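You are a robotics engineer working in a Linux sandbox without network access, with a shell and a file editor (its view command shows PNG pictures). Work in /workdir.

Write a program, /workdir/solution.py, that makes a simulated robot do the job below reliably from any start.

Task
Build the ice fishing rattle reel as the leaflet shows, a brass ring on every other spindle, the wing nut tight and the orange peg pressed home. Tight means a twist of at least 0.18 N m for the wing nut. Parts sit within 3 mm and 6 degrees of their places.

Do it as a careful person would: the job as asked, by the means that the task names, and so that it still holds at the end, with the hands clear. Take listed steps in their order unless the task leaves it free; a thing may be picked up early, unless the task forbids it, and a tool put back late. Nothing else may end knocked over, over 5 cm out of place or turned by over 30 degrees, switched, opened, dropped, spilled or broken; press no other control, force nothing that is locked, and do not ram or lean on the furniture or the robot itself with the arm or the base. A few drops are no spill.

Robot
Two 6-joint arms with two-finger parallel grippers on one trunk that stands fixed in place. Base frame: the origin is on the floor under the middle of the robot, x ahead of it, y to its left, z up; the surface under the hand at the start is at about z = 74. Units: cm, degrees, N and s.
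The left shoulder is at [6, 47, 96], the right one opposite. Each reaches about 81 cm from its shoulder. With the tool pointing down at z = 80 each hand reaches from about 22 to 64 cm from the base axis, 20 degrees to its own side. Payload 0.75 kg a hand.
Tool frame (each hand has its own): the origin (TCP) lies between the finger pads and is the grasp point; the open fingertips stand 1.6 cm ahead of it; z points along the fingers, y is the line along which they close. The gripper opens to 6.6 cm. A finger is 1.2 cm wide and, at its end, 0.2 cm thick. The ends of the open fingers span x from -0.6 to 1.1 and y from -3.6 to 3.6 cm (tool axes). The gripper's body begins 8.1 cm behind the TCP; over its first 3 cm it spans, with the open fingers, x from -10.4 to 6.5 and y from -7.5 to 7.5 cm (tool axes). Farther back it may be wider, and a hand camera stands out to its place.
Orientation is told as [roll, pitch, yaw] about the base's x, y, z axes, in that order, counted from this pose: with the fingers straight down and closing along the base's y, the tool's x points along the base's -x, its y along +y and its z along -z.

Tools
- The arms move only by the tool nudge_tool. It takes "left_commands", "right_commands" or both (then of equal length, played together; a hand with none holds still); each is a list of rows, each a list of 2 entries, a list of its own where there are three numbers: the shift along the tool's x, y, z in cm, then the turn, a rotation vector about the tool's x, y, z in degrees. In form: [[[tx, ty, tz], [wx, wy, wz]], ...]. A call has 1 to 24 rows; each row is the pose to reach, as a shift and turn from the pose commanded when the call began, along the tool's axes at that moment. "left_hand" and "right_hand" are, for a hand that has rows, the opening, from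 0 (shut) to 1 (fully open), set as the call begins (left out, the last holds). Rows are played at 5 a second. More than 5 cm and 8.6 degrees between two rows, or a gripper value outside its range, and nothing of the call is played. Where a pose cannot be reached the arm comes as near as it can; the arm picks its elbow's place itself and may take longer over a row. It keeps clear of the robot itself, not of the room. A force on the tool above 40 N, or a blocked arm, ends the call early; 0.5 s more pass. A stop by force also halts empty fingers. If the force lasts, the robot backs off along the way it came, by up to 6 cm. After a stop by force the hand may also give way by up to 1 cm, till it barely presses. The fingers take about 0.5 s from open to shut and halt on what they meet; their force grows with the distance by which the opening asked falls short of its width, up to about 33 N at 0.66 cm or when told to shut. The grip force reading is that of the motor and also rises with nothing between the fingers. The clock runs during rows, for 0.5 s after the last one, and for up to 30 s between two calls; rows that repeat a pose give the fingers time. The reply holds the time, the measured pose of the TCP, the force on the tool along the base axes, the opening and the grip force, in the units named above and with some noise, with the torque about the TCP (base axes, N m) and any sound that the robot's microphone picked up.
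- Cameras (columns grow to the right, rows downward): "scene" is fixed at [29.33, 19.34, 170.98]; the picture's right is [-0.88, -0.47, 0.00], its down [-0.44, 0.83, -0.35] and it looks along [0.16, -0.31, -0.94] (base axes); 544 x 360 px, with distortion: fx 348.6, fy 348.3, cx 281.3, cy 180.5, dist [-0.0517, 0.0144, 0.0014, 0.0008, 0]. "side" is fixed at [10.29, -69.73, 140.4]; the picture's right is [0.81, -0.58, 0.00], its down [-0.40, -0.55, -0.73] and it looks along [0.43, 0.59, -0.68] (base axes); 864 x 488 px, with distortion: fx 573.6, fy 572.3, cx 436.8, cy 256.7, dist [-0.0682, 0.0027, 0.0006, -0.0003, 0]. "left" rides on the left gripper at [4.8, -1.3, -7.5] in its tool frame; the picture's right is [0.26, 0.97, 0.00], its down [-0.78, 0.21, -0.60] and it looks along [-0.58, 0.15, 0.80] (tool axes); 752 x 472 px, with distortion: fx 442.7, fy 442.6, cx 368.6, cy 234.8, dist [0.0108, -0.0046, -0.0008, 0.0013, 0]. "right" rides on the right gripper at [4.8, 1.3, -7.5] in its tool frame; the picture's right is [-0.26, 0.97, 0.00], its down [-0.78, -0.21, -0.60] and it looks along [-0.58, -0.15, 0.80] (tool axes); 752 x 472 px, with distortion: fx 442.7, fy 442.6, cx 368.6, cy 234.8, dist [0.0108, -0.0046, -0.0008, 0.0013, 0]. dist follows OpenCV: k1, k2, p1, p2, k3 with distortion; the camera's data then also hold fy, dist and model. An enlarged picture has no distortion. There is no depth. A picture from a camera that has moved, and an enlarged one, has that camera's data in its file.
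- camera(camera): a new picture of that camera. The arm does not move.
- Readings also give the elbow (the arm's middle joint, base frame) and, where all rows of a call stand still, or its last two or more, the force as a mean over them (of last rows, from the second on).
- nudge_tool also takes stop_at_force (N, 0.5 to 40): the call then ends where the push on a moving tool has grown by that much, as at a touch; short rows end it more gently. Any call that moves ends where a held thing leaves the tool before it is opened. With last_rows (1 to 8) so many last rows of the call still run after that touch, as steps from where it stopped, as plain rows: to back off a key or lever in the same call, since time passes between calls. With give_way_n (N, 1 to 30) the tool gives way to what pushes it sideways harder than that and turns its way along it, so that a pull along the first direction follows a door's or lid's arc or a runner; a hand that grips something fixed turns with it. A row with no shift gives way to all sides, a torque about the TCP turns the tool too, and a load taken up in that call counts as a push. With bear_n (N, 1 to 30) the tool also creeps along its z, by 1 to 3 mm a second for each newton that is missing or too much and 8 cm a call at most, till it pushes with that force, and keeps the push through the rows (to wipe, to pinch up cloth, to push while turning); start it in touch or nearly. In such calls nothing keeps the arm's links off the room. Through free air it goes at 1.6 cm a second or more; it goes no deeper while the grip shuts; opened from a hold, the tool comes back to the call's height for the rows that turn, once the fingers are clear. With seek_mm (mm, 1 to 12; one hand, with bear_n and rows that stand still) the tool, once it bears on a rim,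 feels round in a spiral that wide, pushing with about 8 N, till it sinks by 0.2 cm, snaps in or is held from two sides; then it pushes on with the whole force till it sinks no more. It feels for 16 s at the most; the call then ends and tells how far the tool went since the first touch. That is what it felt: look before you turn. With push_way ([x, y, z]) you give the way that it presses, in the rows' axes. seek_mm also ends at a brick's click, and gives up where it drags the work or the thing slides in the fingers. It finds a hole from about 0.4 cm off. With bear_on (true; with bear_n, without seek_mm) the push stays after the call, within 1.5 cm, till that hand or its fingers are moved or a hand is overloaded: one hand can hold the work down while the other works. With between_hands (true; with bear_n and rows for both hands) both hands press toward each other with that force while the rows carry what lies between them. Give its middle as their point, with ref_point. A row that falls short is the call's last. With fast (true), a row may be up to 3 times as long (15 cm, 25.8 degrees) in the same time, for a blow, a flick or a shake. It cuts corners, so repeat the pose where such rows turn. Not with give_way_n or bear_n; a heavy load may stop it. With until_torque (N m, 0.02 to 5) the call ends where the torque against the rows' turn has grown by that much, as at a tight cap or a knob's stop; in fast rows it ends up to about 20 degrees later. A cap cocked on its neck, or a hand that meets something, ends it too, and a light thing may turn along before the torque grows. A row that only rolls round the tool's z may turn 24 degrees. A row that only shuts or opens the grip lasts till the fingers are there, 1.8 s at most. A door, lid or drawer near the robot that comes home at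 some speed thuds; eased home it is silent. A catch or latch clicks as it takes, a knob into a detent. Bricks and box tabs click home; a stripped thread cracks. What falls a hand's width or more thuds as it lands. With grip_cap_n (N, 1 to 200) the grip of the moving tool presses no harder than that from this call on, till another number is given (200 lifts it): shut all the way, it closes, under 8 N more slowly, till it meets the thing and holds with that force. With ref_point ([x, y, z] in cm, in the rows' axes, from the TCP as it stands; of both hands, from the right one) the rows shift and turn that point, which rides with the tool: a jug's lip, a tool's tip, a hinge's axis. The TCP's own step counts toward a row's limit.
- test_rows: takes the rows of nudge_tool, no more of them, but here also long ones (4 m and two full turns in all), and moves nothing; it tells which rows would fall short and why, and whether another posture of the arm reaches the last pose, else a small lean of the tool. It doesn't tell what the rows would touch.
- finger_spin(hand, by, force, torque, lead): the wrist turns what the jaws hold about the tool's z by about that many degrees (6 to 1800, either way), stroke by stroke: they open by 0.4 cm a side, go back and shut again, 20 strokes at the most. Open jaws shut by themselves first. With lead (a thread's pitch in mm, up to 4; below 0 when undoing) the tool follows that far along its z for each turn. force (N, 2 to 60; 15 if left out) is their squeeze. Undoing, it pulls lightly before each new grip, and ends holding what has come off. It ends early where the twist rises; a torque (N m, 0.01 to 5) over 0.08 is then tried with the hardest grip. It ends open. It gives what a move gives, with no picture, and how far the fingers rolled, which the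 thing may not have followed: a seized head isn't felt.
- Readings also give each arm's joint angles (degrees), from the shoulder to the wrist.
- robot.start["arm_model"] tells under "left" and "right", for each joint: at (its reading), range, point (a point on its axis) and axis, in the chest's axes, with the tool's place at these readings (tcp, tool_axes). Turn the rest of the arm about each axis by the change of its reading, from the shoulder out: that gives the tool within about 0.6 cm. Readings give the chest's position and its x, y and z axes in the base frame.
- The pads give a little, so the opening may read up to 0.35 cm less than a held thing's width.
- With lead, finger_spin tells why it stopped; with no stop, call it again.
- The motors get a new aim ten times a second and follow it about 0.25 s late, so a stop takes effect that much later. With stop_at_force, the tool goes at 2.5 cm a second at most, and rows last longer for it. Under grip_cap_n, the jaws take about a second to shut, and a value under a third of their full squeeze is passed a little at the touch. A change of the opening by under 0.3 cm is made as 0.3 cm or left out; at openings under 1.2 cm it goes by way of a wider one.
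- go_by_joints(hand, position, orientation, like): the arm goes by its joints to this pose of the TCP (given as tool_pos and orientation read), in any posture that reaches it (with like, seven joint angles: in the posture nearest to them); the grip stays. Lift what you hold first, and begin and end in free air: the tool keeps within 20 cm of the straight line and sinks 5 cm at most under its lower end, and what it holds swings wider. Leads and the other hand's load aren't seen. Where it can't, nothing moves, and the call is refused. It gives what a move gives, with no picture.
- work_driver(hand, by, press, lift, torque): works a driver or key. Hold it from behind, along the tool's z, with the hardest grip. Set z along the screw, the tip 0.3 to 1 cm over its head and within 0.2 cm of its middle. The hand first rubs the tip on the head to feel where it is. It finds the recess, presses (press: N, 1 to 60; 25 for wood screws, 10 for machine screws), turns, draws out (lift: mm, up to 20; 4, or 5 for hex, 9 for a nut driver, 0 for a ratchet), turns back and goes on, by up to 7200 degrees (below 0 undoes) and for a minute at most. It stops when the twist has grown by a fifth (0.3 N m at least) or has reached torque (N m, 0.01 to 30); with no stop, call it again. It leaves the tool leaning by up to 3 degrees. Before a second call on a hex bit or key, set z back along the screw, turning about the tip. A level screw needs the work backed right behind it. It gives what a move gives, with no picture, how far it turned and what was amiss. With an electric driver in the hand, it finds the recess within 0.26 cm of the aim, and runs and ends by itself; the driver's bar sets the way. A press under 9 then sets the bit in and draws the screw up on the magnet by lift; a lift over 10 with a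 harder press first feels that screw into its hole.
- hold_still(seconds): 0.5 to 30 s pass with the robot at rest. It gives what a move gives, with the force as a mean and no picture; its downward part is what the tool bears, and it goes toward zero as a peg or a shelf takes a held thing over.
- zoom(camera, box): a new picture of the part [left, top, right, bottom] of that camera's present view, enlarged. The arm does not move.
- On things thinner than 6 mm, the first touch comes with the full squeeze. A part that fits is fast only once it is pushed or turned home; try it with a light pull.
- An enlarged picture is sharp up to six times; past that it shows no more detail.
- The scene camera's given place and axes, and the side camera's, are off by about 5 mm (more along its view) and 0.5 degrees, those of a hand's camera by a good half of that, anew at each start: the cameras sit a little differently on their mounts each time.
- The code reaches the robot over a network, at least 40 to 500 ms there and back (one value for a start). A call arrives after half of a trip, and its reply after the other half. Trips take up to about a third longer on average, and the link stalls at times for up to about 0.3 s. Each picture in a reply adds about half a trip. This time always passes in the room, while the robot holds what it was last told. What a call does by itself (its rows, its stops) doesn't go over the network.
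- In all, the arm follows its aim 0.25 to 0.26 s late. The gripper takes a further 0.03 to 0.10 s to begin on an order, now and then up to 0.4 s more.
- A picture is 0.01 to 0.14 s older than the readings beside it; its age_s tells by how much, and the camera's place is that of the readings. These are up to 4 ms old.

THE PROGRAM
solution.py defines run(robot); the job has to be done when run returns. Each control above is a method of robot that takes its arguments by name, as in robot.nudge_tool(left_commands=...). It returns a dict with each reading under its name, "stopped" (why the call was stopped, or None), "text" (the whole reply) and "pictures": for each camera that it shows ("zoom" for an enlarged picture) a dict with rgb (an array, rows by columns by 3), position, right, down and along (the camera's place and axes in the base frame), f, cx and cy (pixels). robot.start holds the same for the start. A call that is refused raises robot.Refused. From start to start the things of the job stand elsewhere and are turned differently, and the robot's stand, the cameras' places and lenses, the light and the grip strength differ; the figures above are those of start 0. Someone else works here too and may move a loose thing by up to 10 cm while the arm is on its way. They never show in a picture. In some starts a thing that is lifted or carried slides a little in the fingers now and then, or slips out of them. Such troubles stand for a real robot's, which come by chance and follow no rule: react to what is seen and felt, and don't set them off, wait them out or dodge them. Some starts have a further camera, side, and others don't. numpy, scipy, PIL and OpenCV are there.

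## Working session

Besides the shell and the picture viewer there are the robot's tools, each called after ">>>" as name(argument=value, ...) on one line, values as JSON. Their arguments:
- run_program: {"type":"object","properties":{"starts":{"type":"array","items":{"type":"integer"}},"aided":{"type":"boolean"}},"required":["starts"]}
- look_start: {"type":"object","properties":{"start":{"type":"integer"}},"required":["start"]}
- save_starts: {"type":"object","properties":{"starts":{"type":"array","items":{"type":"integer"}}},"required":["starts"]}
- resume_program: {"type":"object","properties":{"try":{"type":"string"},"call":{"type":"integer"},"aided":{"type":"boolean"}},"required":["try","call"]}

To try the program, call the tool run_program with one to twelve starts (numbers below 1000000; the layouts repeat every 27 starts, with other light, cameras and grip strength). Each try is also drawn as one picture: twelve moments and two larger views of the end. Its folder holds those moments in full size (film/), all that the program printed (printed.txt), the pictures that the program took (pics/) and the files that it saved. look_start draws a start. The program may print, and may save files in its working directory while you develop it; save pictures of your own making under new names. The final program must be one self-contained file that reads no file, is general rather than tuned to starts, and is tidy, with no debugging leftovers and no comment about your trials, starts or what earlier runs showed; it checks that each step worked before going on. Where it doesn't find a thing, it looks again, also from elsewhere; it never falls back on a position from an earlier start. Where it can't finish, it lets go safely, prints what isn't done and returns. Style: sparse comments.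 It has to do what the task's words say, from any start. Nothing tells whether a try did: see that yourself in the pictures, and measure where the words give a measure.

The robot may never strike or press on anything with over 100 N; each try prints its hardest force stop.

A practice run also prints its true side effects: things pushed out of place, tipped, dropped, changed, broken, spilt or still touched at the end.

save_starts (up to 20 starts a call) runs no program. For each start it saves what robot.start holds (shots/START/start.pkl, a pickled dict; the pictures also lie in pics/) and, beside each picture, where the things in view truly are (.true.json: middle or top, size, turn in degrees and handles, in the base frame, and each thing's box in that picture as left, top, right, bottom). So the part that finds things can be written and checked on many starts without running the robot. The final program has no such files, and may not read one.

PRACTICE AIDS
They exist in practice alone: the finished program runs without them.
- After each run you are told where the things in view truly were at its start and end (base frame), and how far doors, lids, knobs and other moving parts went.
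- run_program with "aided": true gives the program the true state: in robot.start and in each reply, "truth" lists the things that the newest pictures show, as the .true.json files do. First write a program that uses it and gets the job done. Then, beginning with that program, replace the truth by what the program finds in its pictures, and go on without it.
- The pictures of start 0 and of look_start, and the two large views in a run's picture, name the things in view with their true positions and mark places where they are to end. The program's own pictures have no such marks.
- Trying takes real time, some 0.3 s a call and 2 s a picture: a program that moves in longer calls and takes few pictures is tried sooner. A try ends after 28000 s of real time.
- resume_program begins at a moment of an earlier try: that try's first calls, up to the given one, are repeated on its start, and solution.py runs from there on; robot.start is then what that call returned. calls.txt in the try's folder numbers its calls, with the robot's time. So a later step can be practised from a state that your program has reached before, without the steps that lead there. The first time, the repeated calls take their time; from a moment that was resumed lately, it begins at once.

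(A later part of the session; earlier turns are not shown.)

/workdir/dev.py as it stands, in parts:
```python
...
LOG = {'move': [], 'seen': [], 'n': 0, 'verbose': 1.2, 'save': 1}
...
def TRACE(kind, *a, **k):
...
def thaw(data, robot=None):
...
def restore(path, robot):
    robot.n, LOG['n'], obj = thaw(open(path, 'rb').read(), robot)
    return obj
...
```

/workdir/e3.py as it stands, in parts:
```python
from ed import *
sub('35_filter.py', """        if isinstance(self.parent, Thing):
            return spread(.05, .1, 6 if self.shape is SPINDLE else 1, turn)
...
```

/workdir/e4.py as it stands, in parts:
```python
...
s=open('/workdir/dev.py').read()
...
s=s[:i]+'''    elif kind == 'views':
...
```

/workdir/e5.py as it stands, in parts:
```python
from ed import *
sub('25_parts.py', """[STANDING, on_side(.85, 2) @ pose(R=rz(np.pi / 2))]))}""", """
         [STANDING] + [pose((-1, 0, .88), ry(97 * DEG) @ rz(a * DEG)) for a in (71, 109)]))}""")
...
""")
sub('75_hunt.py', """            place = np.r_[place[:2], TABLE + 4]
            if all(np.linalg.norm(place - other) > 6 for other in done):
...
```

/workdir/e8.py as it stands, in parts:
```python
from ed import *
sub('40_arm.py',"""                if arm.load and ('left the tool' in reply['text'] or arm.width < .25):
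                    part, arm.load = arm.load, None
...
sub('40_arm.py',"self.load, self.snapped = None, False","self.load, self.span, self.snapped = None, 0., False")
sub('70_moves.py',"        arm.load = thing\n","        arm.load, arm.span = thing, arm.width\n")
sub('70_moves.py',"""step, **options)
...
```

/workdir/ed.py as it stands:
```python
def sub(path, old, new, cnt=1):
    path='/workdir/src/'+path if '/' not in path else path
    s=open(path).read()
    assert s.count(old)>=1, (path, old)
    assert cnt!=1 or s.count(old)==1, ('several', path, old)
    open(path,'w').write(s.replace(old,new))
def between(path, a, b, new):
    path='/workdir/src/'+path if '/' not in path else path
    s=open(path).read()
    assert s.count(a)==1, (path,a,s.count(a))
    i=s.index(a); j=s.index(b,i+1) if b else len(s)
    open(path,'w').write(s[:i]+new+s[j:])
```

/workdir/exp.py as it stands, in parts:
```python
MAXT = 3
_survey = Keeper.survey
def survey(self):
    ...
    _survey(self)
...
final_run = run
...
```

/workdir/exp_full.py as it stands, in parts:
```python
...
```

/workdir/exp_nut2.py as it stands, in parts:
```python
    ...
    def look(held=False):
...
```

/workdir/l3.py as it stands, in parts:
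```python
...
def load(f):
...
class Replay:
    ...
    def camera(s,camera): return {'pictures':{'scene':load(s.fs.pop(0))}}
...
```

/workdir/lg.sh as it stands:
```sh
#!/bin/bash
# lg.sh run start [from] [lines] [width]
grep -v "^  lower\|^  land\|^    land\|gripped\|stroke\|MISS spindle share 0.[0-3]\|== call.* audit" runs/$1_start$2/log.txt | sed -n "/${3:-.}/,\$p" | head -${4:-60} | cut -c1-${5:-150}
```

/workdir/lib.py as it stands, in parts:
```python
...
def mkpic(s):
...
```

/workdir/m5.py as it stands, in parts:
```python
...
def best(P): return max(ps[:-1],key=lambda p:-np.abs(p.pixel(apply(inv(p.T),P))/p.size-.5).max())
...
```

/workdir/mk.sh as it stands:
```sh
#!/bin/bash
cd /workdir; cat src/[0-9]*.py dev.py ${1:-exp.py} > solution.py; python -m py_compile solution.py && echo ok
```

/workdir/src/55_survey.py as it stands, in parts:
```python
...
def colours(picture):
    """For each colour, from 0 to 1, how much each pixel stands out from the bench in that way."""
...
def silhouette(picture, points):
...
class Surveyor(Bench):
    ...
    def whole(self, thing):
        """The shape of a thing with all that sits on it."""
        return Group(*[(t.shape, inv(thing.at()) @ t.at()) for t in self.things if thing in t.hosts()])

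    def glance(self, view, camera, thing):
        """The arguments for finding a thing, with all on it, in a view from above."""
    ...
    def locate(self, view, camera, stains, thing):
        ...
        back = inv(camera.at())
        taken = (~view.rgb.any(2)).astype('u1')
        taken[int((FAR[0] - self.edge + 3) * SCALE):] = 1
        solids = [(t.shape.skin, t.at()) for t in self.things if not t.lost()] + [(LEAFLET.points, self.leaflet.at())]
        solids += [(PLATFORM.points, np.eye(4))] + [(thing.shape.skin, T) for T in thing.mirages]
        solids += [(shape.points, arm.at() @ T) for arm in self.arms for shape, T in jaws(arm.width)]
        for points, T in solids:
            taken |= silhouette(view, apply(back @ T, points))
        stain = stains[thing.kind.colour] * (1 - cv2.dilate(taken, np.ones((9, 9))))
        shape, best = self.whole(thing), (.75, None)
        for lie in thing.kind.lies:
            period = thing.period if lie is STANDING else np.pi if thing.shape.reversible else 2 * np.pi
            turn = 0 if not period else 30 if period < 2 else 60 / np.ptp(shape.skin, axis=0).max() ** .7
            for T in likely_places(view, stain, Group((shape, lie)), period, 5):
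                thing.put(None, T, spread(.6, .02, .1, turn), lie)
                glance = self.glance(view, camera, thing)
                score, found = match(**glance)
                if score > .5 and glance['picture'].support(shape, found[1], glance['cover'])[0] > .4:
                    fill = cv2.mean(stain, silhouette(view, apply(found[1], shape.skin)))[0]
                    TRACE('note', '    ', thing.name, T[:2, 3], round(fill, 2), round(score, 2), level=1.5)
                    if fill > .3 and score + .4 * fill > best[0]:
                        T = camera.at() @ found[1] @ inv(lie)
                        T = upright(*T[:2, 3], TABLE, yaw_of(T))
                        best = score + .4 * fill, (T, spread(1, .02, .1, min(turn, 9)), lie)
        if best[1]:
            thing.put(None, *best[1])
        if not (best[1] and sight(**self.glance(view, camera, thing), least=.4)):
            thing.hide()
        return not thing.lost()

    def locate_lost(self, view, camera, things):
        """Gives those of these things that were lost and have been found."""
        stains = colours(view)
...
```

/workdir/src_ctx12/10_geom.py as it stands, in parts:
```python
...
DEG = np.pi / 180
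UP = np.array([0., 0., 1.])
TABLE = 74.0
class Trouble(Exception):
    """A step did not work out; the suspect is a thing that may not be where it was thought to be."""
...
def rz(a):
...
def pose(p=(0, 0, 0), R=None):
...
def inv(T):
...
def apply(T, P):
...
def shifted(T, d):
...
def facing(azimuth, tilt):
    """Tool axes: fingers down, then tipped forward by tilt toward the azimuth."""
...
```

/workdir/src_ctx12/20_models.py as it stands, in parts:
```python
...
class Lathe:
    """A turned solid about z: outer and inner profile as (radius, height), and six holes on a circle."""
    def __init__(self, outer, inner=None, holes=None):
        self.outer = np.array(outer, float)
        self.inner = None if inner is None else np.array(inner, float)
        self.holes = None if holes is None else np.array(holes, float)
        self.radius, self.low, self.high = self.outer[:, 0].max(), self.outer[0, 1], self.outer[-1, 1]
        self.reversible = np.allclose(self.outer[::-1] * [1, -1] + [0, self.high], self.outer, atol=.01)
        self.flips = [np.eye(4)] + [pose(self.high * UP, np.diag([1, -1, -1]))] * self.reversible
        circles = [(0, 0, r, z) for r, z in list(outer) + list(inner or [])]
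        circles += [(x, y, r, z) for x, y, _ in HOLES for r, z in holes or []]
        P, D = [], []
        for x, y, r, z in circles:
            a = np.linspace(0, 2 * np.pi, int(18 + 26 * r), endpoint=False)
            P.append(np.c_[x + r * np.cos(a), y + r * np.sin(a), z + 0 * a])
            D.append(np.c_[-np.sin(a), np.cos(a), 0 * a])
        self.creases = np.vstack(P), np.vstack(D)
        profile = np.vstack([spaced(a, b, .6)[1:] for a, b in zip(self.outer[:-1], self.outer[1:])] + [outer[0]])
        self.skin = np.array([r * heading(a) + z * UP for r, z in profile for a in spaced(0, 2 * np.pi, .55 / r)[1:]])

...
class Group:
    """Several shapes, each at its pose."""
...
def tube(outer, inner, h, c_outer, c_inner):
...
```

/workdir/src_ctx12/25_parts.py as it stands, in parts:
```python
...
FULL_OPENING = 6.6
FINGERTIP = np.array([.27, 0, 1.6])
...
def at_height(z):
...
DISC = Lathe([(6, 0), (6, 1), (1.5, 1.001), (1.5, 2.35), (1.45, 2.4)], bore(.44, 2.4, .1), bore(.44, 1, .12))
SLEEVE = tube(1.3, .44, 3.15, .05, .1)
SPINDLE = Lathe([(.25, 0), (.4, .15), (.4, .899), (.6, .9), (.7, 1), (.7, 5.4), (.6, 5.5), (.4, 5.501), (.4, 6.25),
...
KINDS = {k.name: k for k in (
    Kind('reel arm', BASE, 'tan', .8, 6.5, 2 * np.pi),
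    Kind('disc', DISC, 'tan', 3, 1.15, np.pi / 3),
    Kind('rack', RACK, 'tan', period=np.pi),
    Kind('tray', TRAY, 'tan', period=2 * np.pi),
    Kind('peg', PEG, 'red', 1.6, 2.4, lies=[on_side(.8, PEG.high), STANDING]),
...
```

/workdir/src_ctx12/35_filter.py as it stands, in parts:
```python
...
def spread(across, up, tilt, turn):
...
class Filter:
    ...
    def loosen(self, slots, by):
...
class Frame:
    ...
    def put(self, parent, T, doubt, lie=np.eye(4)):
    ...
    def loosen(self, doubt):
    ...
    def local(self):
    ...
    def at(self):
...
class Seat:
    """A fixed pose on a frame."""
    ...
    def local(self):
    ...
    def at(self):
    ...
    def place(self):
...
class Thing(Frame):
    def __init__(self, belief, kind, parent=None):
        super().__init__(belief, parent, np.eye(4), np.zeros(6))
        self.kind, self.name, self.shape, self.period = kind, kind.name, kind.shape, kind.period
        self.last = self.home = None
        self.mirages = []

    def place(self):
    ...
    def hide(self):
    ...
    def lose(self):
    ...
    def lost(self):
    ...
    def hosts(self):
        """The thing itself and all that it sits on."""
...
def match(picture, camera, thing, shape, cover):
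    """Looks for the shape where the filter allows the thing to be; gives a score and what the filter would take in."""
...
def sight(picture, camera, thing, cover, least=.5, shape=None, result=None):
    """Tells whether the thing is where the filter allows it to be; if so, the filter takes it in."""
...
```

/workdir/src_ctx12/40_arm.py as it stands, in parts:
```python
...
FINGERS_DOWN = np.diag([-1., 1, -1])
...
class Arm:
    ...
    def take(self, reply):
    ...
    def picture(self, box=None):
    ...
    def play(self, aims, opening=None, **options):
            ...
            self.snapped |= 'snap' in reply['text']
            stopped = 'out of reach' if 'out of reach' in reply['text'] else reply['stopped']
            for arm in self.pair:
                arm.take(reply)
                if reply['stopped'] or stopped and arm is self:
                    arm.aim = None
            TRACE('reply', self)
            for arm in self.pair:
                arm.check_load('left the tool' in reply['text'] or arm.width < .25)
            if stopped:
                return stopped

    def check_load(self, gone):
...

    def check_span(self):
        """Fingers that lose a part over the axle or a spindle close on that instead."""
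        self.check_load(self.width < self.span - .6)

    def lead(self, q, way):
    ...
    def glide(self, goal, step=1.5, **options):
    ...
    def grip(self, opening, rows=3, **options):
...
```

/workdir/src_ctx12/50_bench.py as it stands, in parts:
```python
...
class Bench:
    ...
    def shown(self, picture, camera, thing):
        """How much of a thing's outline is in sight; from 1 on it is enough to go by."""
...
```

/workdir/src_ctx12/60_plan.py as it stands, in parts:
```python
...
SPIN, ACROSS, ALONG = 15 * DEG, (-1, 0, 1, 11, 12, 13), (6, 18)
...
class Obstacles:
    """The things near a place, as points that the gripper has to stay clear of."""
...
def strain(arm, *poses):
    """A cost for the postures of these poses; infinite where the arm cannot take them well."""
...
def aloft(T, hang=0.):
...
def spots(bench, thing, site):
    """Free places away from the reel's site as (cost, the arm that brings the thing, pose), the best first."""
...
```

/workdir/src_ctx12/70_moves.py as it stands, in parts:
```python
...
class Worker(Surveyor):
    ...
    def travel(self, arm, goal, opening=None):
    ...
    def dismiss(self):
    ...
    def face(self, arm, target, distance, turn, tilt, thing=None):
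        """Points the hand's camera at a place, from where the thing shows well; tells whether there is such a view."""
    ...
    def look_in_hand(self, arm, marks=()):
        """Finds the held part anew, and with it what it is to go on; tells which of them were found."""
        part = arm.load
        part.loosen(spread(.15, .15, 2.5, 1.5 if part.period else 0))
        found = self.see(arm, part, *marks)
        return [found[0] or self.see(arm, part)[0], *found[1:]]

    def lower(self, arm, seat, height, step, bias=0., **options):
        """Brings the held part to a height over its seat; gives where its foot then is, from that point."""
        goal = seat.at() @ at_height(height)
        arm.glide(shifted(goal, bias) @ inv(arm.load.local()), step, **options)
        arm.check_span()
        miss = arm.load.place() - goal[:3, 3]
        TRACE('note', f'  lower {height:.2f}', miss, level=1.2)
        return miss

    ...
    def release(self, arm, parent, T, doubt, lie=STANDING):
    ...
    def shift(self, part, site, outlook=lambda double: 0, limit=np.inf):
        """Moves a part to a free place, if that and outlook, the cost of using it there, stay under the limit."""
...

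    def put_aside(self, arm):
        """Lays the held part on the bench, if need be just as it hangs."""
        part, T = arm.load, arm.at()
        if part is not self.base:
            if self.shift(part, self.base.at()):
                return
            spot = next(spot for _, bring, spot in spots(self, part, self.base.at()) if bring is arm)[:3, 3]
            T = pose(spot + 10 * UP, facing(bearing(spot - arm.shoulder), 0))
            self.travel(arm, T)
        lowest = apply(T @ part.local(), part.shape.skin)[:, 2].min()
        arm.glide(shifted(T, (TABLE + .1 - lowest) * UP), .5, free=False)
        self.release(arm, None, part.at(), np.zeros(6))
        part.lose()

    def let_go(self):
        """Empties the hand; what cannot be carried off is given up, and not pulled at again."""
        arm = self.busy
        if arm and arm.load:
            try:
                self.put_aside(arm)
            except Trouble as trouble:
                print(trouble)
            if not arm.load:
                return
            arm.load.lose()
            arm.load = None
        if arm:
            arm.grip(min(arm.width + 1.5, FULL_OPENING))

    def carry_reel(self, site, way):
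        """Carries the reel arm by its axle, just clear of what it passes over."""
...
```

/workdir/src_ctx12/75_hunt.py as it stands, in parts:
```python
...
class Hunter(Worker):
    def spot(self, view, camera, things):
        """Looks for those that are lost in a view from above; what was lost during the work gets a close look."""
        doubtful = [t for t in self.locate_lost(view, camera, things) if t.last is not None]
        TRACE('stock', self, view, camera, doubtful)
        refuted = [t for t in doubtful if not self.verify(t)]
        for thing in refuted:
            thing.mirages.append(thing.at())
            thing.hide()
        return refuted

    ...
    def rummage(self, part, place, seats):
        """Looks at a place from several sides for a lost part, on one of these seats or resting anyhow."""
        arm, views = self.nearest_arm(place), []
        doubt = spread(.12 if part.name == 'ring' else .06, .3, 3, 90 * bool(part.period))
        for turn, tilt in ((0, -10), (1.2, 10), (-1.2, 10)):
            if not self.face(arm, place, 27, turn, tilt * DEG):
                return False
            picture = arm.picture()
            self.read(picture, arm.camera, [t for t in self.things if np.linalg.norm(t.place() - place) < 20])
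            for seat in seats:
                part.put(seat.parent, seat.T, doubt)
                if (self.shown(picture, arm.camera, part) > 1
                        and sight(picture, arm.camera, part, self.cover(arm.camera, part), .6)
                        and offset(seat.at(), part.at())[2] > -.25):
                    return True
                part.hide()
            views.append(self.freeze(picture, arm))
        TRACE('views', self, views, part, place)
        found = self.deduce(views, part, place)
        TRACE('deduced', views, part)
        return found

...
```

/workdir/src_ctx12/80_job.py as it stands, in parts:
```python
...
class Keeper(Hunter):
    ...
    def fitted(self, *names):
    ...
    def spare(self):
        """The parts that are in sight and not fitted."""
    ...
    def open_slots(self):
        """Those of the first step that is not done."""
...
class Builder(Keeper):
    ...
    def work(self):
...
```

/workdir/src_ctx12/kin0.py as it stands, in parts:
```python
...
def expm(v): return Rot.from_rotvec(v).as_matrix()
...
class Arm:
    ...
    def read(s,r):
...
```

```bash
cd /workdir; cat > /tmp/e.py <<'E'
from ed import *
sub('40_arm.py',"or arm.width < .25)","or arm.width < .12)")
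sub('55_survey.py',"""        stain = stains[thing.kind.colour] * (1 - cv2.dilate(taken, np.ones((9, 9))))
""","""        free = 1 - cv2.dilate(taken, np.ones((9, 9)))
        stain = stains[thing.kind.colour] * free
""")
sub('55_survey.py',"""                    fill = cv2.mean(stain, silhouette(view, apply(found[1], shape.skin)))[0]
""","""                    inside = silhouette(view, apply(found[1], shape.skin))
                    fill = cv2.mean(stain, inside)[0] / max(cv2.mean(free, inside)[0], .5)
""")
sub('55_survey.py',"""        if not (best[1] and sight(**self.glance(view, camera, thing), least=.4)):
            thing.hide()
        return not thing.lost()
""","""        if not (best[1] and sight(**self.glance(view, camera, thing), least=.4)):
            thing.hide()
        thing.plain = best[0] > .87 and thing.last is None
        TRACE('note', '  located', thing.name, round(best[0], 2), level=1 if .75 < best[0] < .95 else 1.5)
        return not thing.lost()
""")
sub('35_filter.py',"""        self.mirages = []
""","""        self.mirages, self.plain = [], False
""")
sub('75_hunt.py','''"""Looks for those that are lost in a view from above; what was lost during the work gets a close look."""
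        doubtful = [t for t in self.locate_lost(view, camera, things) if t.last is not None]''','''"""Looks for those that are lost in a view from above; what does not show plainly gets a close look."""
        doubtful = [t for t in self.locate_lost(view, camera, things) if not t.plain]''')
sub('75_hunt.py',"""            for seat in seats:
                part.put(seat.parent, seat.T, doubt)
                if (self.shown(picture, arm.camera, part) > 1
                        and sight(""","""            stain = colours(picture)[part.kind.colour]
            for seat in seats:
                part.put(seat.parent, seat.T, doubt)
                inside = silhouette(picture, apply(inv(arm.camera.at()) @ part.at(), part.shape.skin))
                if (self.shown(picture, arm.camera, part) > 1 and cv2.mean(stain, inside)[0] > .15
                        and sight(""")
between('70_moves.py','    def put_aside(self, arm):','    def let_go(self):','''    def put_aside(self, arm):
        """Lays the held part on the bench; one that has turned on edge is let go at a slant, so that it falls flat."""
        part, T, on_edge = arm.load, arm.at(), arm.width < arm.span - .6
        if on_edge:
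            part.put(arm, pose(FINGERTIP, expm([np.pi / 2, 0, 0])) @ at_height(-np.ptp(part.shape.skin[:, 2]) / 2), 0)
        if part is not self.base:
            if not on_edge and self.shift(part, self.base.at()):
                return
            T = self.landing(arm, 30 * DEG * on_edge)
            self.dismiss()
            self.travel(arm, shifted(T, 4 * UP))
        lowest = apply(T @ part.local(), part.shape.skin)[:, 2].min()
        arm.glide(shifted(T, (TABLE + .1 - lowest) * UP), .5, free=False)
        self.release(arm, None, part.at(), np.zeros(6))
        part.lose()
        arm.grip(min(arm.width + 2 * on_edge, FULL_OPENING))

    def landing(self, arm, slant):
        """The tool's pose at which the held part, just as it hangs, touches the bench at a free place."""
        part, ways = arm.load, []
        for cost, bring, spot in spots(self, part, self.base.at()):
            around = Obstacles(self, spot[:3, 3], [part])
            for azimuth in np.arange(12 * (bring is arm)) * 2 * SPIN:
                R = facing(azimuth, 0) @ expm([slant, 0, 0])
                skin = apply(pose(R=R) @ part.local(), part.shape.skin)
                T = pose(spot[:3, 3] - [*skin.mean(0)[:2], skin[:, 2].min()], R)
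                ways.append((cost + strain(arm, T, aloft(T)) + around.cost(T, arm.width + 3), T))
        return min(ways, key=lambda way: way[0])[1]

''')
E
PYTHONPATH=/workdir python /tmp/e.py; cat exp_thin.py | head -40
```

```text
def RESUME(robot):
    b=Builder(robot)
    for arm in b.arms: b.find_fingers(arm,arm.first);b.park(arm)
    b.survey();b.calibrate();LOG['keep']=40
    rng=np.random.default_rng(int(abs(b.arms[0].first.T[0,3])*1e5))
    for k in range(14):
        part=b.parts[['washer','collar'][k%2]][0]
        try:
            if not b.surveyed: b.survey()
            around=Obstacles(b,part.place(),[part]);want=rng.choice([0,10,20,28,35,41,-20,-30,-40])
            ways=[(pick_cost(a,part,h,around)+.2*abs(np.arccos(-h.T[2,2])/DEG-abs(want))+3*rng.random(),a,h) for h in holds(part) if h.sink and h.room>1 for a in [b.nearest_arm(part.place())]]
            c,arm,hold=min(ways,key=lambda w:w[0]);on=part.parent is not None
            b.pick(part,Plan(0,arm,hold,0,0));w=arm.width
            arm.glide(shifted(arm.at(),4*UP));ok=b.look_in_hand(arm)
            x=offset(inv(hold.T),part.local())
            print('TRUE',part.name[:3],'tray' if on else 'bench','tilt %.0f'%(np.arccos(-hold.T[2,2])/DEG),w,ok[0],x[:3],(x[3:5]/DEG).round(0))
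            b.shift(part,b.base.at())
        except Trouble as t:
            print('TRUE fail',t,'tilt %.0f'%(np.arccos(-hold.T[2,2])/DEG),arm.width);b.surveyed=False;b.suspect=t.suspect
```

```bash
cd /workdir; cat > /tmp/e.py <<'E'
from ed import *
sub('40_arm.py','''    def check_span(self):
        """Fingers that lose a part over the axle or a spindle close on that instead."""
        self.check_load(self.width < self.span - .6)
''','''    def narrowed(self):
        return self.width < self.span - .6
''')
sub('70_moves.py','''        arm.glide(shifted(goal, bias) @ inv(arm.load.local()), step, **options)
        arm.check_span()
''','''        arm.glide(shifted(goal, bias) @ inv(arm.load.local()), step, **options)
        arm.check_load(arm.narrowed())  # fingers that lose a part over the axle close on that instead
''')
sub('70_moves.py','''            arm.check_span()
''','''            arm.check_load(arm.narrowed())
''')
sub('70_moves.py',"arm.at(), arm.width < arm.span - .6","arm.at(), arm.narrowed()")
sub('70_moves.py','''        part = arm.load
        part.loosen(spread(.15, .15, 2.5, 1.5 if part.period else 0))
''','''        part = arm.load
        if arm.narrowed():
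            raise Trouble(f'the {part.name} has turned in the fingers')
        part.loosen(spread(.15, .15, 2.5, 1.5 if part.period else 0))
''')
E
PYTHONPATH=/workdir python /tmp/e.py; grep -n "look_in_hand\|check_span" src/*.py
cat exp_full.py > exp_t.py; cat >> exp_t.py <<'E'
def RESUME(robot):
    b=restore('/workdir/runs/073_start379/ck_86.pkl',robot); robot.n=276
    r=robot.hold_still(seconds=.5)
    for a in b.arms: a.take(r); a.aim=None
    print('TRUE widths',[a.width for a in b.arms])
    arm=min(b.arms,key=lambda a:a.width); b.busy=arm; b.helper=None
    for slot in b.slots:
        if not slot.part and slot.name in('sleeve','spindle','ring','disc'):
            part=next(t for t in b.spare() if t.name==slot.name); s=b.seat(slot)
            part.put(s.parent,s.T,spread(.05,.05,1,1 if part.period else 0)); b.fill(slot,part)
    b.base.loosen(spread(.5,0,0,4)); b.cage.loosen(spread(0,0,0,30))
    w=b.parts['washer'][0]; w.put(arm,pose(FINGERTIP,FINGERS_DOWN),spread(.1,.1,1,0)); arm.load,arm.span=w,2.62
    b.surveyed=False; b.work(); print('built')
E
./mk.sh exp_t.py
```

```text
src/70_moves.py:134:    def look_in_hand(self, arm, marks=()):
src/70_moves.py:156:        held, *found = self.look_in_hand(arm, marks)
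src/70_moves.py:227:        self.look_in_hand(arm)
src/80_job.py:387:            self.look_in_hand(arm, marks)
ok
```

>>> resume_program(try="072_start379", call=276)

```text
start 379: the program ran to its end; ended at 1120 s after 221 calls; force stops 0; side effects: none; picture: runs/074_start379/film.png
truly, at the start (base frame, cm): reel arm middle [37.4, 7.7, 80.5], turned -89.0 degrees; nylon spacer middle [51.0, 4.9, 74.6], turned -113.0 degrees; reel disc middle [31.4, 37.6, 75.2], turned -91.0 degrees; reel disc middle [58.1, 31.9, 75.2], turned -109.0 degrees; hub sleeve middle [25.1, 25.3, 75.6], turned -19.0 degrees; cage spindle middle [33.7, -10.5, 78.5], turned -83.0 degrees; cage spindle middle [38.1, -10.0, 78.5], turned -83.0 degrees; cage spindle middle [34.2, -14.5, 78.5], turned -83.0 degrees; cage spindle middle [38.6, -13.9, 78.5], turned -83.0 degrees; cage spindle middle [34.7, -18.5, 78.5], turned -83.0 degrees; cage spindle middle [39.1, -17.9, 78.5], turned -83.0 degrees; rattle ring middle [50.8, -31.6, 74.6], turned -158.0 degrees; rattle ring middle [24.4, 13.5, 74.6], turned -116.0 degrees; rattle ring middle [54.8, -4.5, 74.6], turned 34.0 degrees; drag washer middle [26.3, -10.7, 76.2], turned -91.0 degrees; steel collar middle [26.3, -15.2, 76.2], turned -91.0 degrees
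truly, at the end (base frame, cm): reel arm middle [35.0, 2.6, 80.5], turned -48.0 degrees; nylon spacer middle [31.0, 6.9, 76.6], turned 139.0 degrees; reel disc middle [31.1, 7.0, 78.4], turned -125.0 degrees; reel disc middle [31.1, 7.0, 84.0], turned 175.0 degrees; hub sleeve middle [31.1, 7.0, 81.2], turned 25.0 degrees; cage spindle middle [32.9, 3.0, 80.5], turned -66.0 degrees; cage spindle middle [28.5, 3.4, 80.5], turned -131.0 degrees; cage spindle middle [35.5, 6.6, 80.5], turned -170.0 degrees; cage spindle middle [26.7, 7.3, 80.5], turned -83.0 degrees; cage spindle middle [33.6, 10.6, 80.5], turned -39.0 degrees; cage spindle middle [29.2, 11.0, 80.5], turned -145.0 degrees; rattle ring middle [26.6, 7.3, 78.8], turned -130.0 degrees; rattle ring middle [33.5, 10.5, 78.8], turned -135.0 degrees; rattle ring middle [32.9, 2.9, 78.8], turned 89.0 degrees; drag washer middle [31.1, 7.0, 85.4], turned -169.0 degrees; steel collar middle [31.1, 7.0, 85.8], turned 160.0 degrees
TRUE widths [6.6, 0.34]
built  t 1120 calls 497 pics 51
```

```bash
cd /workdir; ./lg.sh 074 379 . 200 150 | grep -v "doubt\|seated\|    turn" | head -70
```

```text
TRUE widths [6.6, 0.34]
== call 277 t 0 pic 19 survey
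  [-] MISS reel arm share 0.42 (0.49 189/870) odd 6.3
STOCK lost: [] located [('washer', array([ 47.83, -39.44,  74.  ]))]
== call 297 t 668 pic 21 settle_reel
SITE [31.09  7.  ] -3 from [29.3   5.17] -63 cost 9.2 tried 31
  [23] MISS reel arm share 0.70 odd 0.7
  reel lifted: lean 3.2 True
  reel in hand: lift 4.0 lean 1.5 [30.7   7.41 77.2 ] 38
  reel in hand: lift 4.0 lean 1.0 [30.81  7.45 77.6 ] -44
== call 315 t 731 pic 26 mount washer
MOUNT washer (47,-40) r tilt 10 w 2.8+1.4 hc 0.2 drop 0.7 cost 1.6
  enter washer 0 0.09
== call 330 t 762 pic 29 mount collar
MOUNT collar (26,-15) r tilt 22 w 2.2+1.0858407346410206 hc 0.9 drop 0.7 cost 4.8
  enter collar 0 0.08
== call 346 t 799 pic 32 mount wing nut
MOUNT wing nut (44,-28) r tilt 10 w 3.9+1.4 hc 0.0 drop 0 cost 0.6
  nut start [ 0.   -0.   -0.01]
== call 360 t 823 pic 36 screw_down
  nut at [-0.   -0.02 12.89] base [30.67  7.23]
  nut at [ 0.01 -0.   12.75] base [30.71  7.25]
  nut at [ 0.   -0.   12.56] base [30.7   7.28]
  nut at [ 0.   -0.   12.37] base [30.65  7.28]
  nut at [ 0.01 -0.01 12.17] base [30.56  7.34]
  nut at [-0.   -0.   12.16] base [30.45  7.36]
  nut at [-0.01 -0.01 12.12] base [30.57  7.21]
  tight? twist 0.27 cage 1 nut 22 force 11
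  nut at [-0.01 -0.   12.11] base [30.54  7.2 ]
  tight? twist 0.38 cage 2 nut 7 force 11
  tail -47.3 0.36
  tail -47.3 0.3
== call 464 t 1025 pic 46 mount peg
SHIFT peg (49,1) r tilt 106 w 1.6+1.4 hc 3.0 drop 0 cost 4.1 to [ 45.09 -28.  ] lying
== call 475 t 1077 pic 48 mount peg
MOUNT peg (45,-31) r tilt 54 w 1.6+1.4 hc 0.0 drop 0 cost 1.1
  enter peg 0 0.5
  press 3.0 8.7 False
  press 4.5 14.9 False
  press 6.0 16.4 False
  press 7.5 20.9 False
   t 1104.7 heard: snap 
  press 9.0 19.1 True
built
```

View /workdir/runs/074_start379/film.png

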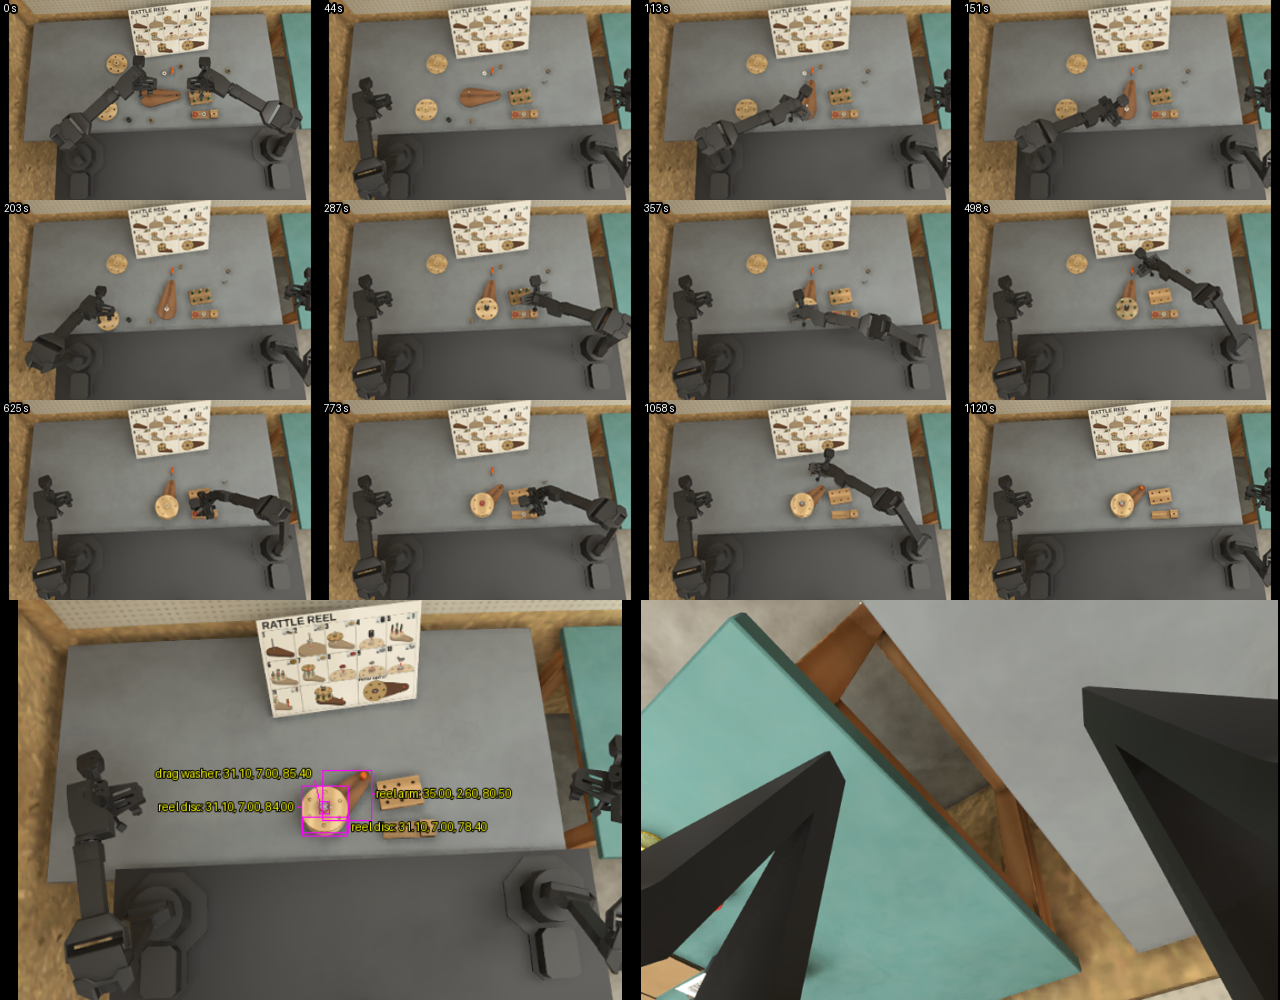

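```bash
cd /workdir; cat > /tmp/e.py <<'E'
from ed import *
sub('55_survey.py','''        """The shape of a thing with all that sits on it."""
        return Group(*[(t.shape, inv(thing.at()) @ t.at()) for t in self.things if thing in t.hosts()])
''','''        """The shape of a thing with what sits on it, save all that depends on how the cage is turned."""
        riders = [t for t in self.things if thing in t.hosts()[1:] and (t.shape is DISC or self.cage not in t.hosts())]
        return Group(thing.shape, *[(BLANK if t.shape is DISC else t.shape, inv(thing.at()) @ t.at()) for t in riders])
''')
sub('25_parts.py','''SLEEVE = tube(''','''BLANK = Lathe(DISC.outer)
SLEEVE = tube(''')
E
PYTHONPATH=/workdir python /tmp/e.py; sed -i 's/circles = \[(0, 0, r, z) for r, z in list(outer) + list(inner or \[\])\]/&/' src/20_models.py; cat > l4.py <<'E'
from lib import *
import re
LOG['verbose']=0;LOG['save']=0
new=Surveyor.whole
def old(self, thing): return Group(*[(t.shape, inv(thing.at()) @ t.at()) for t in self.things if thing in t.hosts()])
for d in sorted(glob.glob('runs/06[89]*')+glob.glob('runs/070*')+glob.glob('runs/056*')):
    if not os.path.exists(d+'/log.txt'): continue
    k=0;call=None
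    for l in open(d+'/log.txt'):
        m=re.match(r'== call (\d+) .* survey',l)
        if m: call=int(m[1])
        if l.startswith('STOCK'):
            k+=1
            if call and call>4:
                try: _,_,b=thaw(open(f'{d}/ck_{call}.pkl','rb').read())
                except Exception as e: print(d,e); call=None; continue
                if b.cage and not any(a.load is b.base for a in b.arms):
                    s=pickle.load(open(f'{d}/over{k}.pkl','rb'));s['rgb']=cv2.imdecode(s['png'],1);v=mkpic(s)
                    cam=Seat(b.scene,inv(b.scene.at())@v.T); b.base.loosen(spread(.3,0,0,2)); out=[]
                    for turn in (0,15):
                        b.cage.base=b.cage.base@pose(R=rz(turn*DEG))
                        for w in (old,new):
                            Surveyor.whole=w; out.append(match(**b.glance(v,cam,b.base))[0])
                    print(d[5:],call,len(b.fitted()),np.array(out),flush=True)
            call=None
E
python l4.py
```

```text
056_start342 185 9 [0.76 0.83 0.48 0.84]
056_start344 287 12 [0.81 0.8  0.63 0.8 ]
056_start346 397 16 [0.74 0.81 0.52 0.81]
056_start348 306 15 [0.81 0.81 0.44 0.81]
056_start348 325 15 [0.81 0.81 0.43 0.82]
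068_start352 181 9 [0.82 0.83 0.46 0.84]
068_start352 256 12 [0.82 0.83 0.64 0.84]
068_start352 462 16 [0.8  0.83 0.51 0.82]
068_start355 495 16 [0.74 0.57 0.7  0.57]
068_start355 617 16 [0.73 0.56 0.69 0.54]
068_start357 293 15 [0.76 0.82 0.49 0.82]
068_start357 307 15 [0.77 0.83 0.49 0.83]
068_start357 322 15 [0.77 0.84 0.49 0.83]
068_start357 337 15 [0.77 0.84 0.5  0.83]
068_start357 352 15 [0.76 0.8  0.51 0.8 ]
068_start357 367 15 [0.76 0.8  0.5  0.8 ]
068_start357 382 15 [0.76 0.8  0.49 0.8 ]
068_start357 397 15 [0.76 0.8  0.49 0.8 ]
068_start359 197 10 [0.81 0.87 0.55 0.86]
070_start363 222 12 [0.81 0.82 0.76 0.81]
070_start365 287 12 [0.   0.01 0.01 0.01]
070_start365 378 11 [0.02 0.04 0.04 0.03]
070_start365 491 10 [0.   0.02 0.02 0.03]
070_start365 629 9 [0.01 0.03 0.01 0.03]
070_start365 793 8 [0.01 0.01 0.02 0.  ]
070_start365 976 8 [0.   0.01 0.   0.02]
070_start365 1212 7 [0.   0.01 0.01 0.02]
070_start365 1350 7 [0. 0. 0. 0.]
070_start365 1476 7 [0. 0. 0. 0.]
070_start365 1559 7 [0. 0. 0. 0.]
070_start365 1596 7 [0. 0. 0. 0.]
070_start365 1633 7 [0. 0. 0. 0.]
070_start368 200 10 [0.83 0.85 0.49 0.86]
070_start369 333 16 [0.75 0.77 0.63 0.76]
070_start371 133 2 [0.74 0.84 0.49 0.84]
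070_start371 284 11 [0.78 0.8  0.49 0.81]
```

```bash
cd /workdir; cat > exp_fill.py <<'E'
_leave=Builder.leave; DONE=set()
def fills(b,arm,part,seats):
    out=[]
    for turn,tilt in ((0,-10),(1.2,10)):
        b.face(arm,b.base.place()+7*UP,27,turn,tilt*DEG); pic=arm.picture(); c=colours(pic)
        out+=[f'{n} %.2f'%cv2.mean(c[KINDS[n].colour],silhouette(pic,apply(inv(arm.camera.at())@T,KINDS[n].shape.skin)))[0] for n,T in seats]
    return out
def leave(self,arm,slot,seat):
    _leave(self,arm,slot,seat)
    last=not self.open_slots() or self.open_slots()[0].name!=slot.name
    if last:
        nxt=self.open_slots()[:1]
        print('FILL',fills(self,arm,slot.part,[(slot.name,slot.part.at())]+[(s.name,self.seat(s).at()) for s in nxt]))
Builder.leave=leave
E
cat exp_fill.py exp_full.py > exp.py; ./mk.sh
```

```text
ok
```

>>> run_program(starts=[377,386,387,388])

```text
start 377: the program ran to its end; ended at 1258 s after 517 calls; force stops 0; side effects: none; picture: runs/075_start377/film.png
truly, at the start (base frame, cm): reel arm middle [54.4, 11.0, 80.5], turned -90.0 degrees; nylon spacer middle [54.9, -4.7, 74.6], turned 106.0 degrees; reel disc middle [46.7, 35.0, 75.2], turned 178.0 degrees; reel disc middle [63.6, 35.8, 75.2], turned 102.0 degrees; hub sleeve middle [39.3, -5.7, 75.6], turned 109.0 degrees; cage spindle middle [55.9, -11.8, 78.5], turned -77.0 degrees; cage spindle middle [60.2, -10.7, 78.5], turned -77.0 degrees; cage spindle middle [56.8, -15.6, 78.5], turned -77.0 degrees; cage spindle middle [61.1, -14.6, 78.5], turned -77.0 degrees; cage spindle middle [57.8, -19.5, 78.5], turned -77.0 degrees; cage spindle middle [62.1, -18.5, 78.5], turned -77.0 degrees; rattle ring middle [47.1, -26.5, 74.6], turned 33.0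 degrees; rattle ring middle [41.8, 8.6, 74.6], turned -127.0 degrees; rattle ring middle [43.3, 1.0, 74.6], turned 94.0 degrees; drag washer middle [48.6, -5.4, 76.2], turned -98.0 degrees; steel collar middle [47.9, -9.8, 76.2], turned -98.0 degrees
truly, at the end (base frame, cm): reel arm middle [38.6, -1.3, 80.5], turned -72.0 degrees; nylon spacer middle [36.9, 4.2, 76.6], turned 120.0 degrees; reel disc middle [36.9, 4.2, 78.4], turned 154.0 degrees; reel disc middle [36.9, 4.2, 84.0], turned 34.0 degrees; hub sleeve middle [36.9, 4.2, 81.2], turned 84.0 degrees; cage spindle middle [40.9, 2.2, 80.5], turned -14.0 degrees; cage spindle middle [33.2, 1.8, 80.5], turned -69.0 degrees; cage spindle middle [36.5, 8.6, 80.5], turned -38.0 degrees; cage spindle middle [37.2, -0.2, 80.5], turned -33.0 degrees; cage spindle middle [40.5, 6.6, 80.5], turned -90.0 degrees; cage spindle middle [32.9, 6.2, 80.5], turned -71.0 degrees; rattle ring middle [33.0, 6.2, 78.8], turned -42.0 degrees; rattle ring middle [40.4, 6.7, 78.8], turned 148.0 degrees; rattle ring middle [37.2, -0.1, 78.8], turned 116.0 degrees; drag washer middle [36.9, 4.2, 85.4], turned -138.0 degrees; steel collar middle [36.9, 4.2, 85.8], turned -130.0 degrees
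the sleeve is not where it was; looking again
The rattle reel is built.  t 1258 calls 517 pics 88

start 386: the program ran to its end; ended at 1070 s after 481 calls; force stops 0; side effects: none; picture: runs/075_start386/film.png
truly, at the start (base frame, cm): reel arm middle [40.2, 5.5, 80.5], turned -90.0 degrees; nylon spacer middle [26.8, 12.4, 74.6], turned -106.0 degrees; reel disc middle [35.9, 27.8, 75.2], turned -69.0 degrees; reel disc middle [53.5, 19.4, 75.2], turned 88.0 degrees; hub sleeve middle [26.0, -3.9, 75.6], turned 133.0 degrees; cage spindle middle [49.8, -19.3, 78.5], turned -104.0 degrees; cage spindle middle [54.1, -20.4, 78.5], turned -104.0 degrees; cage spindle middle [48.8, -23.2, 78.5], turned -104.0 degrees; cage spindle middle [53.1, -24.3, 78.5], turned -104.0 degrees; cage spindle middle [47.8, -27.1, 78.5], turned -104.0 degrees; cage spindle middle [52.1, -28.2, 78.5], turned -104.0 degrees; rattle ring middle [41.3, -31.9, 74.6], turned -149.0 degrees; rattle ring middle [59.0, -4.9, 74.6], turned 168.0 degrees; rattle ring middle [36.1, -33.7, 74.6], turned 115.0 degrees; drag washer middle [30.4, -10.0, 76.2], turned -94.0 degrees; steel collar middle [30.1, -14.5, 76.2], turned -94.0 degrees
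truly, at the end (base frame, cm): reel arm middle [38.3, 0.9, 80.5], turned -82.0 degrees; nylon spacer middle [37.4, 6.6, 76.6], turned -78.0 degrees; reel disc middle [37.5, 6.6, 84.0], turned -115.0 degrees; reel disc middle [37.5, 6.6, 78.4], turned 65.0 degrees; hub sleeve middle [37.5, 6.7, 81.2], turned -140.0 degrees; cage spindle middle [40.0, 3.0, 80.5], turned -36.0 degrees; cage spindle middle [35.6, 2.6, 80.5], turned -80.0 degrees; cage spindle middle [41.9, 7.0, 80.5], turned -104.0 degrees; cage spindle middle [33.1, 6.2, 80.5], turned -59.0 degrees; cage spindle middle [39.4, 10.6, 80.5], turned -116.0 degrees; cage spindle middle [34.9, 10.2, 80.5], turned -126.0 degrees; rattle ring middle [35.6, 2.6, 78.8], turned -127.0 degrees; rattle ring middle [41.8, 7.0, 78.8], turned -142.0 degrees; rattle ring middle [34.9, 10.1, 78.8], turned 18.0 degrees; drag washer middle [37.5, 6.6, 85.4], turned -131.0 degrees; steel collar middle [37.5, 6.6, 85.8], turned -140.0 degrees
The rattle reel is built.  t 1070 calls 481 pics 82

start 387: the program ran to its end; ended at 1172 s after 482 calls; force stops 0; side effects: none; picture: runs/075_start387/film.png
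truly, at the start (base frame, cm): reel arm middle [50.9, 9.7, 80.5], turned -71.0 degrees; nylon spacer middle [27.6, 10.4, 74.6], turned 12.0 degrees; reel disc middle [30.2, 35.3, 75.2], turned -93.0 degrees; reel disc middle [60.6, 42.7, 75.2], turned 26.0 degrees; hub sleeve middle [49.4, 25.5, 75.6], turned 1.0 degrees; cage spindle middle [50.6, -9.6, 78.5], turned -80.0 degrees; cage spindle middle [55.0, -8.9, 78.5], turned -80.0 degrees; cage spindle middle [51.3, -13.6, 78.5], turned -80.0 degrees; cage spindle middle [55.6, -12.8, 78.5], turned -80.0 degrees; cage spindle middle [52.0, -17.5, 78.5], turned -80.0 degrees; cage spindle middle [56.3, -16.8, 78.5], turned -80.0 degrees; rattle ring middle [30.9, 1.5, 74.6], turned 127.0 degrees; rattle ring middle [66.4, -24.9, 74.6], turned -17.0 degrees; rattle ring middle [43.0, -32.9, 74.6], turned 136.0 degrees; drag washer middle [32.3, -12.5, 76.2], turned -89.0 degrees; steel collar middle [32.3, -17.0, 76.2], turned -89.0 degrees
truly, at the end (base frame, cm): reel arm middle [35.4, 0.3, 80.5], turned 0.0 degrees; nylon spacer middle [29.6, 0.3, 76.6], turned 44.0 degrees; reel disc middle [29.5, 0.3, 78.4], turned -134.0 degrees; reel disc middle [29.6, 0.3, 84.0], turned -14.0 degrees; hub sleeve middle [29.6, 0.3, 81.2], turned -22.0 degrees; cage spindle middle [33.8, -0.7, 80.5], turned -8.0 degrees; cage spindle middle [26.5, -2.8, 80.5], turned -54.0 degrees; cage spindle middle [28.3, 4.6, 80.5], turned -9.0 degrees; cage spindle middle [30.8, -3.8, 80.5], turned -53.0 degrees; cage spindle middle [32.6, 3.5, 80.5], turned -49.0 degrees; cage spindle middle [25.3, 1.4, 80.5], turned -32.0 degrees; rattle ring middle [28.2, 4.5, 78.8], turned 146.0 degrees; rattle ring middle [26.4, -2.8,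 78.8], turned 59.0 degrees; rattle ring middle [33.8, -0.6, 78.8], turned 137.0 degrees; drag washer middle [29.6, 0.4, 85.4], turned -121.0 degrees; steel collar middle [29.6, 0.3, 85.8], turned -107.0 degrees
The rattle reel is built.  t 1172 calls 482 pics 80

start 388: the program ran to its end; ended at 1116 s after 500 calls; force stops 0; side effects: none; picture: runs/075_start388/film.png
truly, at the start (base frame, cm): reel arm middle [43.6, 17.0, 80.5], turned 107.0 degrees; nylon spacer middle [27.1, 14.8, 74.6], turned -21.0 degrees; reel disc middle [33.8, 40.4, 75.2], turned -97.0 degrees; reel disc middle [52.7, 45.1, 75.2], turned -162.0 degrees; hub sleeve middle [61.1, 21.7, 75.6], turned -115.0 degrees; cage spindle middle [50.3, -5.7, 78.5], turned -85.0 degrees; cage spindle middle [54.7, -5.3, 78.5], turned -85.0 degrees; cage spindle middle [50.6, -9.7, 78.5], turned -85.0 degrees; cage spindle middle [55.0, -9.3, 78.5], turned -85.0 degrees; cage spindle middle [50.9, -13.7, 78.5], turned -85.0 degrees; cage spindle middle [55.3, -13.3, 78.5], turned -85.0 degrees; rattle ring middle [22.6, -12.6, 74.6], turned -121.0 degrees; rattle ring middle [26.8, -24.7, 74.6], turned -53.0 degrees; rattle ring middle [55.3, 4.1, 74.6], turned 69.0 degrees; drag washer middle [37.0, -9.0, 76.2], turned -98.0 degrees; steel collar middle [36.4, -13.5, 76.2], turned -98.0 degrees
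truly, at the end (base frame, cm): reel arm middle [35.5, 1.0, 80.5], turned -16.0 degrees; nylon spacer middle [29.9, 2.7, 76.6], turned -22.0 degrees; reel disc middle [29.9, 2.7, 78.4], turned -165.0 degrees; reel disc middle [29.9, 2.7, 84.0], turned 134.0 degrees; hub sleeve middle [29.9, 2.7, 81.2], turned -146.0 degrees; cage spindle middle [33.0, -0.5, 80.5], turned -58.0 degrees; cage spindle middle [28.7, -1.6, 80.5], turned -32.0 degrees; cage spindle middle [34.2, 3.8, 80.5], turned -14.0 degrees; cage spindle middle [25.7, 1.6, 80.5], turned -48.0 degrees; cage spindle middle [31.1, 7.0, 80.5], turned -45.0 degrees; cage spindle middle [26.9, 5.9, 80.5], turned 11.0 degrees; rattle ring middle [32.9, -0.5, 78.8], turned -137.0 degrees; rattle ring middle [25.6, 1.5, 78.8], turned -23.0 degrees; rattle ring middle [31.1, 6.9, 78.8], turned -36.0 degrees; drag washer middle [29.9, 2.7, 85.4], turned -121.0 degrees; steel collar middle [29.9, 2.7, 85.8], turned -168.0 degrees
the ring is not where it was; looking again
The rattle reel is built.  t 1116 calls 500 pics 83
```

```bash
cd /workdir; python - <<'E'
import re,glob,collections
T=collections.defaultdict(list);F=collections.defaultdict(list)
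for f in glob.glob('runs/075*/log.txt'):
    for l in open(f):
        if l.startswith('FILL'):
            v=re.findall(r"'([a-z ]+) ([0-9.]+)'",l)
            for i,(n,x) in enumerate(v): (T if len(v)==2 or i%2==0 else F)[n].append(x)
for n in T: print(n,'true',*T[n],'| empty',*F[n])
E
grep -h "  located" runs/075*/log.txt | tr '\n' ';'; grep -c "" runs/075*/log.txt; grep -h "tight?\|snap" runs/075*/log.txt
```

```text
spacer true 0.63 0.72 0.58 0.66 0.62 0.71 0.70 0.72 | empty
disc true 0.11 0.30 0.18 0.22 0.88 0.97 0.92 0.95 0.63 0.98 0.83 0.98 0.56 0.79 0.77 0.79 | empty 0.75 0.80 0.44 0.49 0.71 0.81 0.59 0.37 0.79 0.78 0.44 0.44 0.54 0.46 0.19 0.11
sleeve true 0.57 0.56 0.55 0.60 0.54 0.62 0.53 0.67 | empty 0.00 0.00 0.00 0.00 0.00 0.00 0.00 0.00
spindle true 0.37 0.56 0.37 0.49 0.57 0.55 0.64 0.57 | empty 0.04 0.04 0.00 0.00 0.00 0.00 0.00 0.00
ring true 0.78 0.63 0.67 0.61 0.67 0.66 0.68 0.62 | empty 0.38 0.28 0.41 0.29 0.39 0.41 0.32 0.31
washer true 0.79 0.68 0.79 0.69 0.84 0.75 0.79 0.72 | empty 0.00 0.00 0.00 0.00 0.00 0.00 0.00 0.00
collar true 0.57 0.66 0.54 0.66 0.67 0.65 0.51 0.66 | empty 0.44 0.51 0.47 0.53 0.38 0.51 0.45 0.56
wing nut true 0.65 0.41 0.43 0.53 0.71 0.44 0.54 0.56 | empty 0.35 0.26 0.31 0.29 0.42 0.35 0.24 0.39
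peg true 0.17 0.13 0.64 0.77 0.00 0.00 0.78 0.00 | empty 0.11 0.05 0.15 0.00 0.06 0.30 0.06 0.01
  located peg 0.93;runs/075_start377/log.txt:290
runs/075_start386/log.txt:283
runs/075_start387/log.txt:280
runs/075_start388/log.txt:293
  tight? twist 0.30 cage 1 nut 103 force 11
  tight? twist 0.38 cage 0 nut 96 force 11
   t 1228.4 heard: snap 
  tight? twist 0.27 cage 1 nut -139 force 11
  tight? twist 0.38 cage 1 nut -153 force 11
   t 1046.5 heard: snap 
  tight? twist 0.31 cage 1 nut 95 force 11
  tight? twist 0.38 cage 0 nut 87 force 11
   t 1142.9 heard: snap 
  tight? twist 0.28 cage 1 nut -101 force 11
  tight? twist 0.36 cage 2 nut -114 force 11
   t 1086.5 heard: snap 
```

```bash
cd /workdir; sed -i 's/cv2.mean(stain, inside)\[0\] > .15/cv2.mean(stain, inside)[0] > .08/' src/75_hunt.py
cp exp_full.py exp.py; ./mk.sh
```

```text
ok
```

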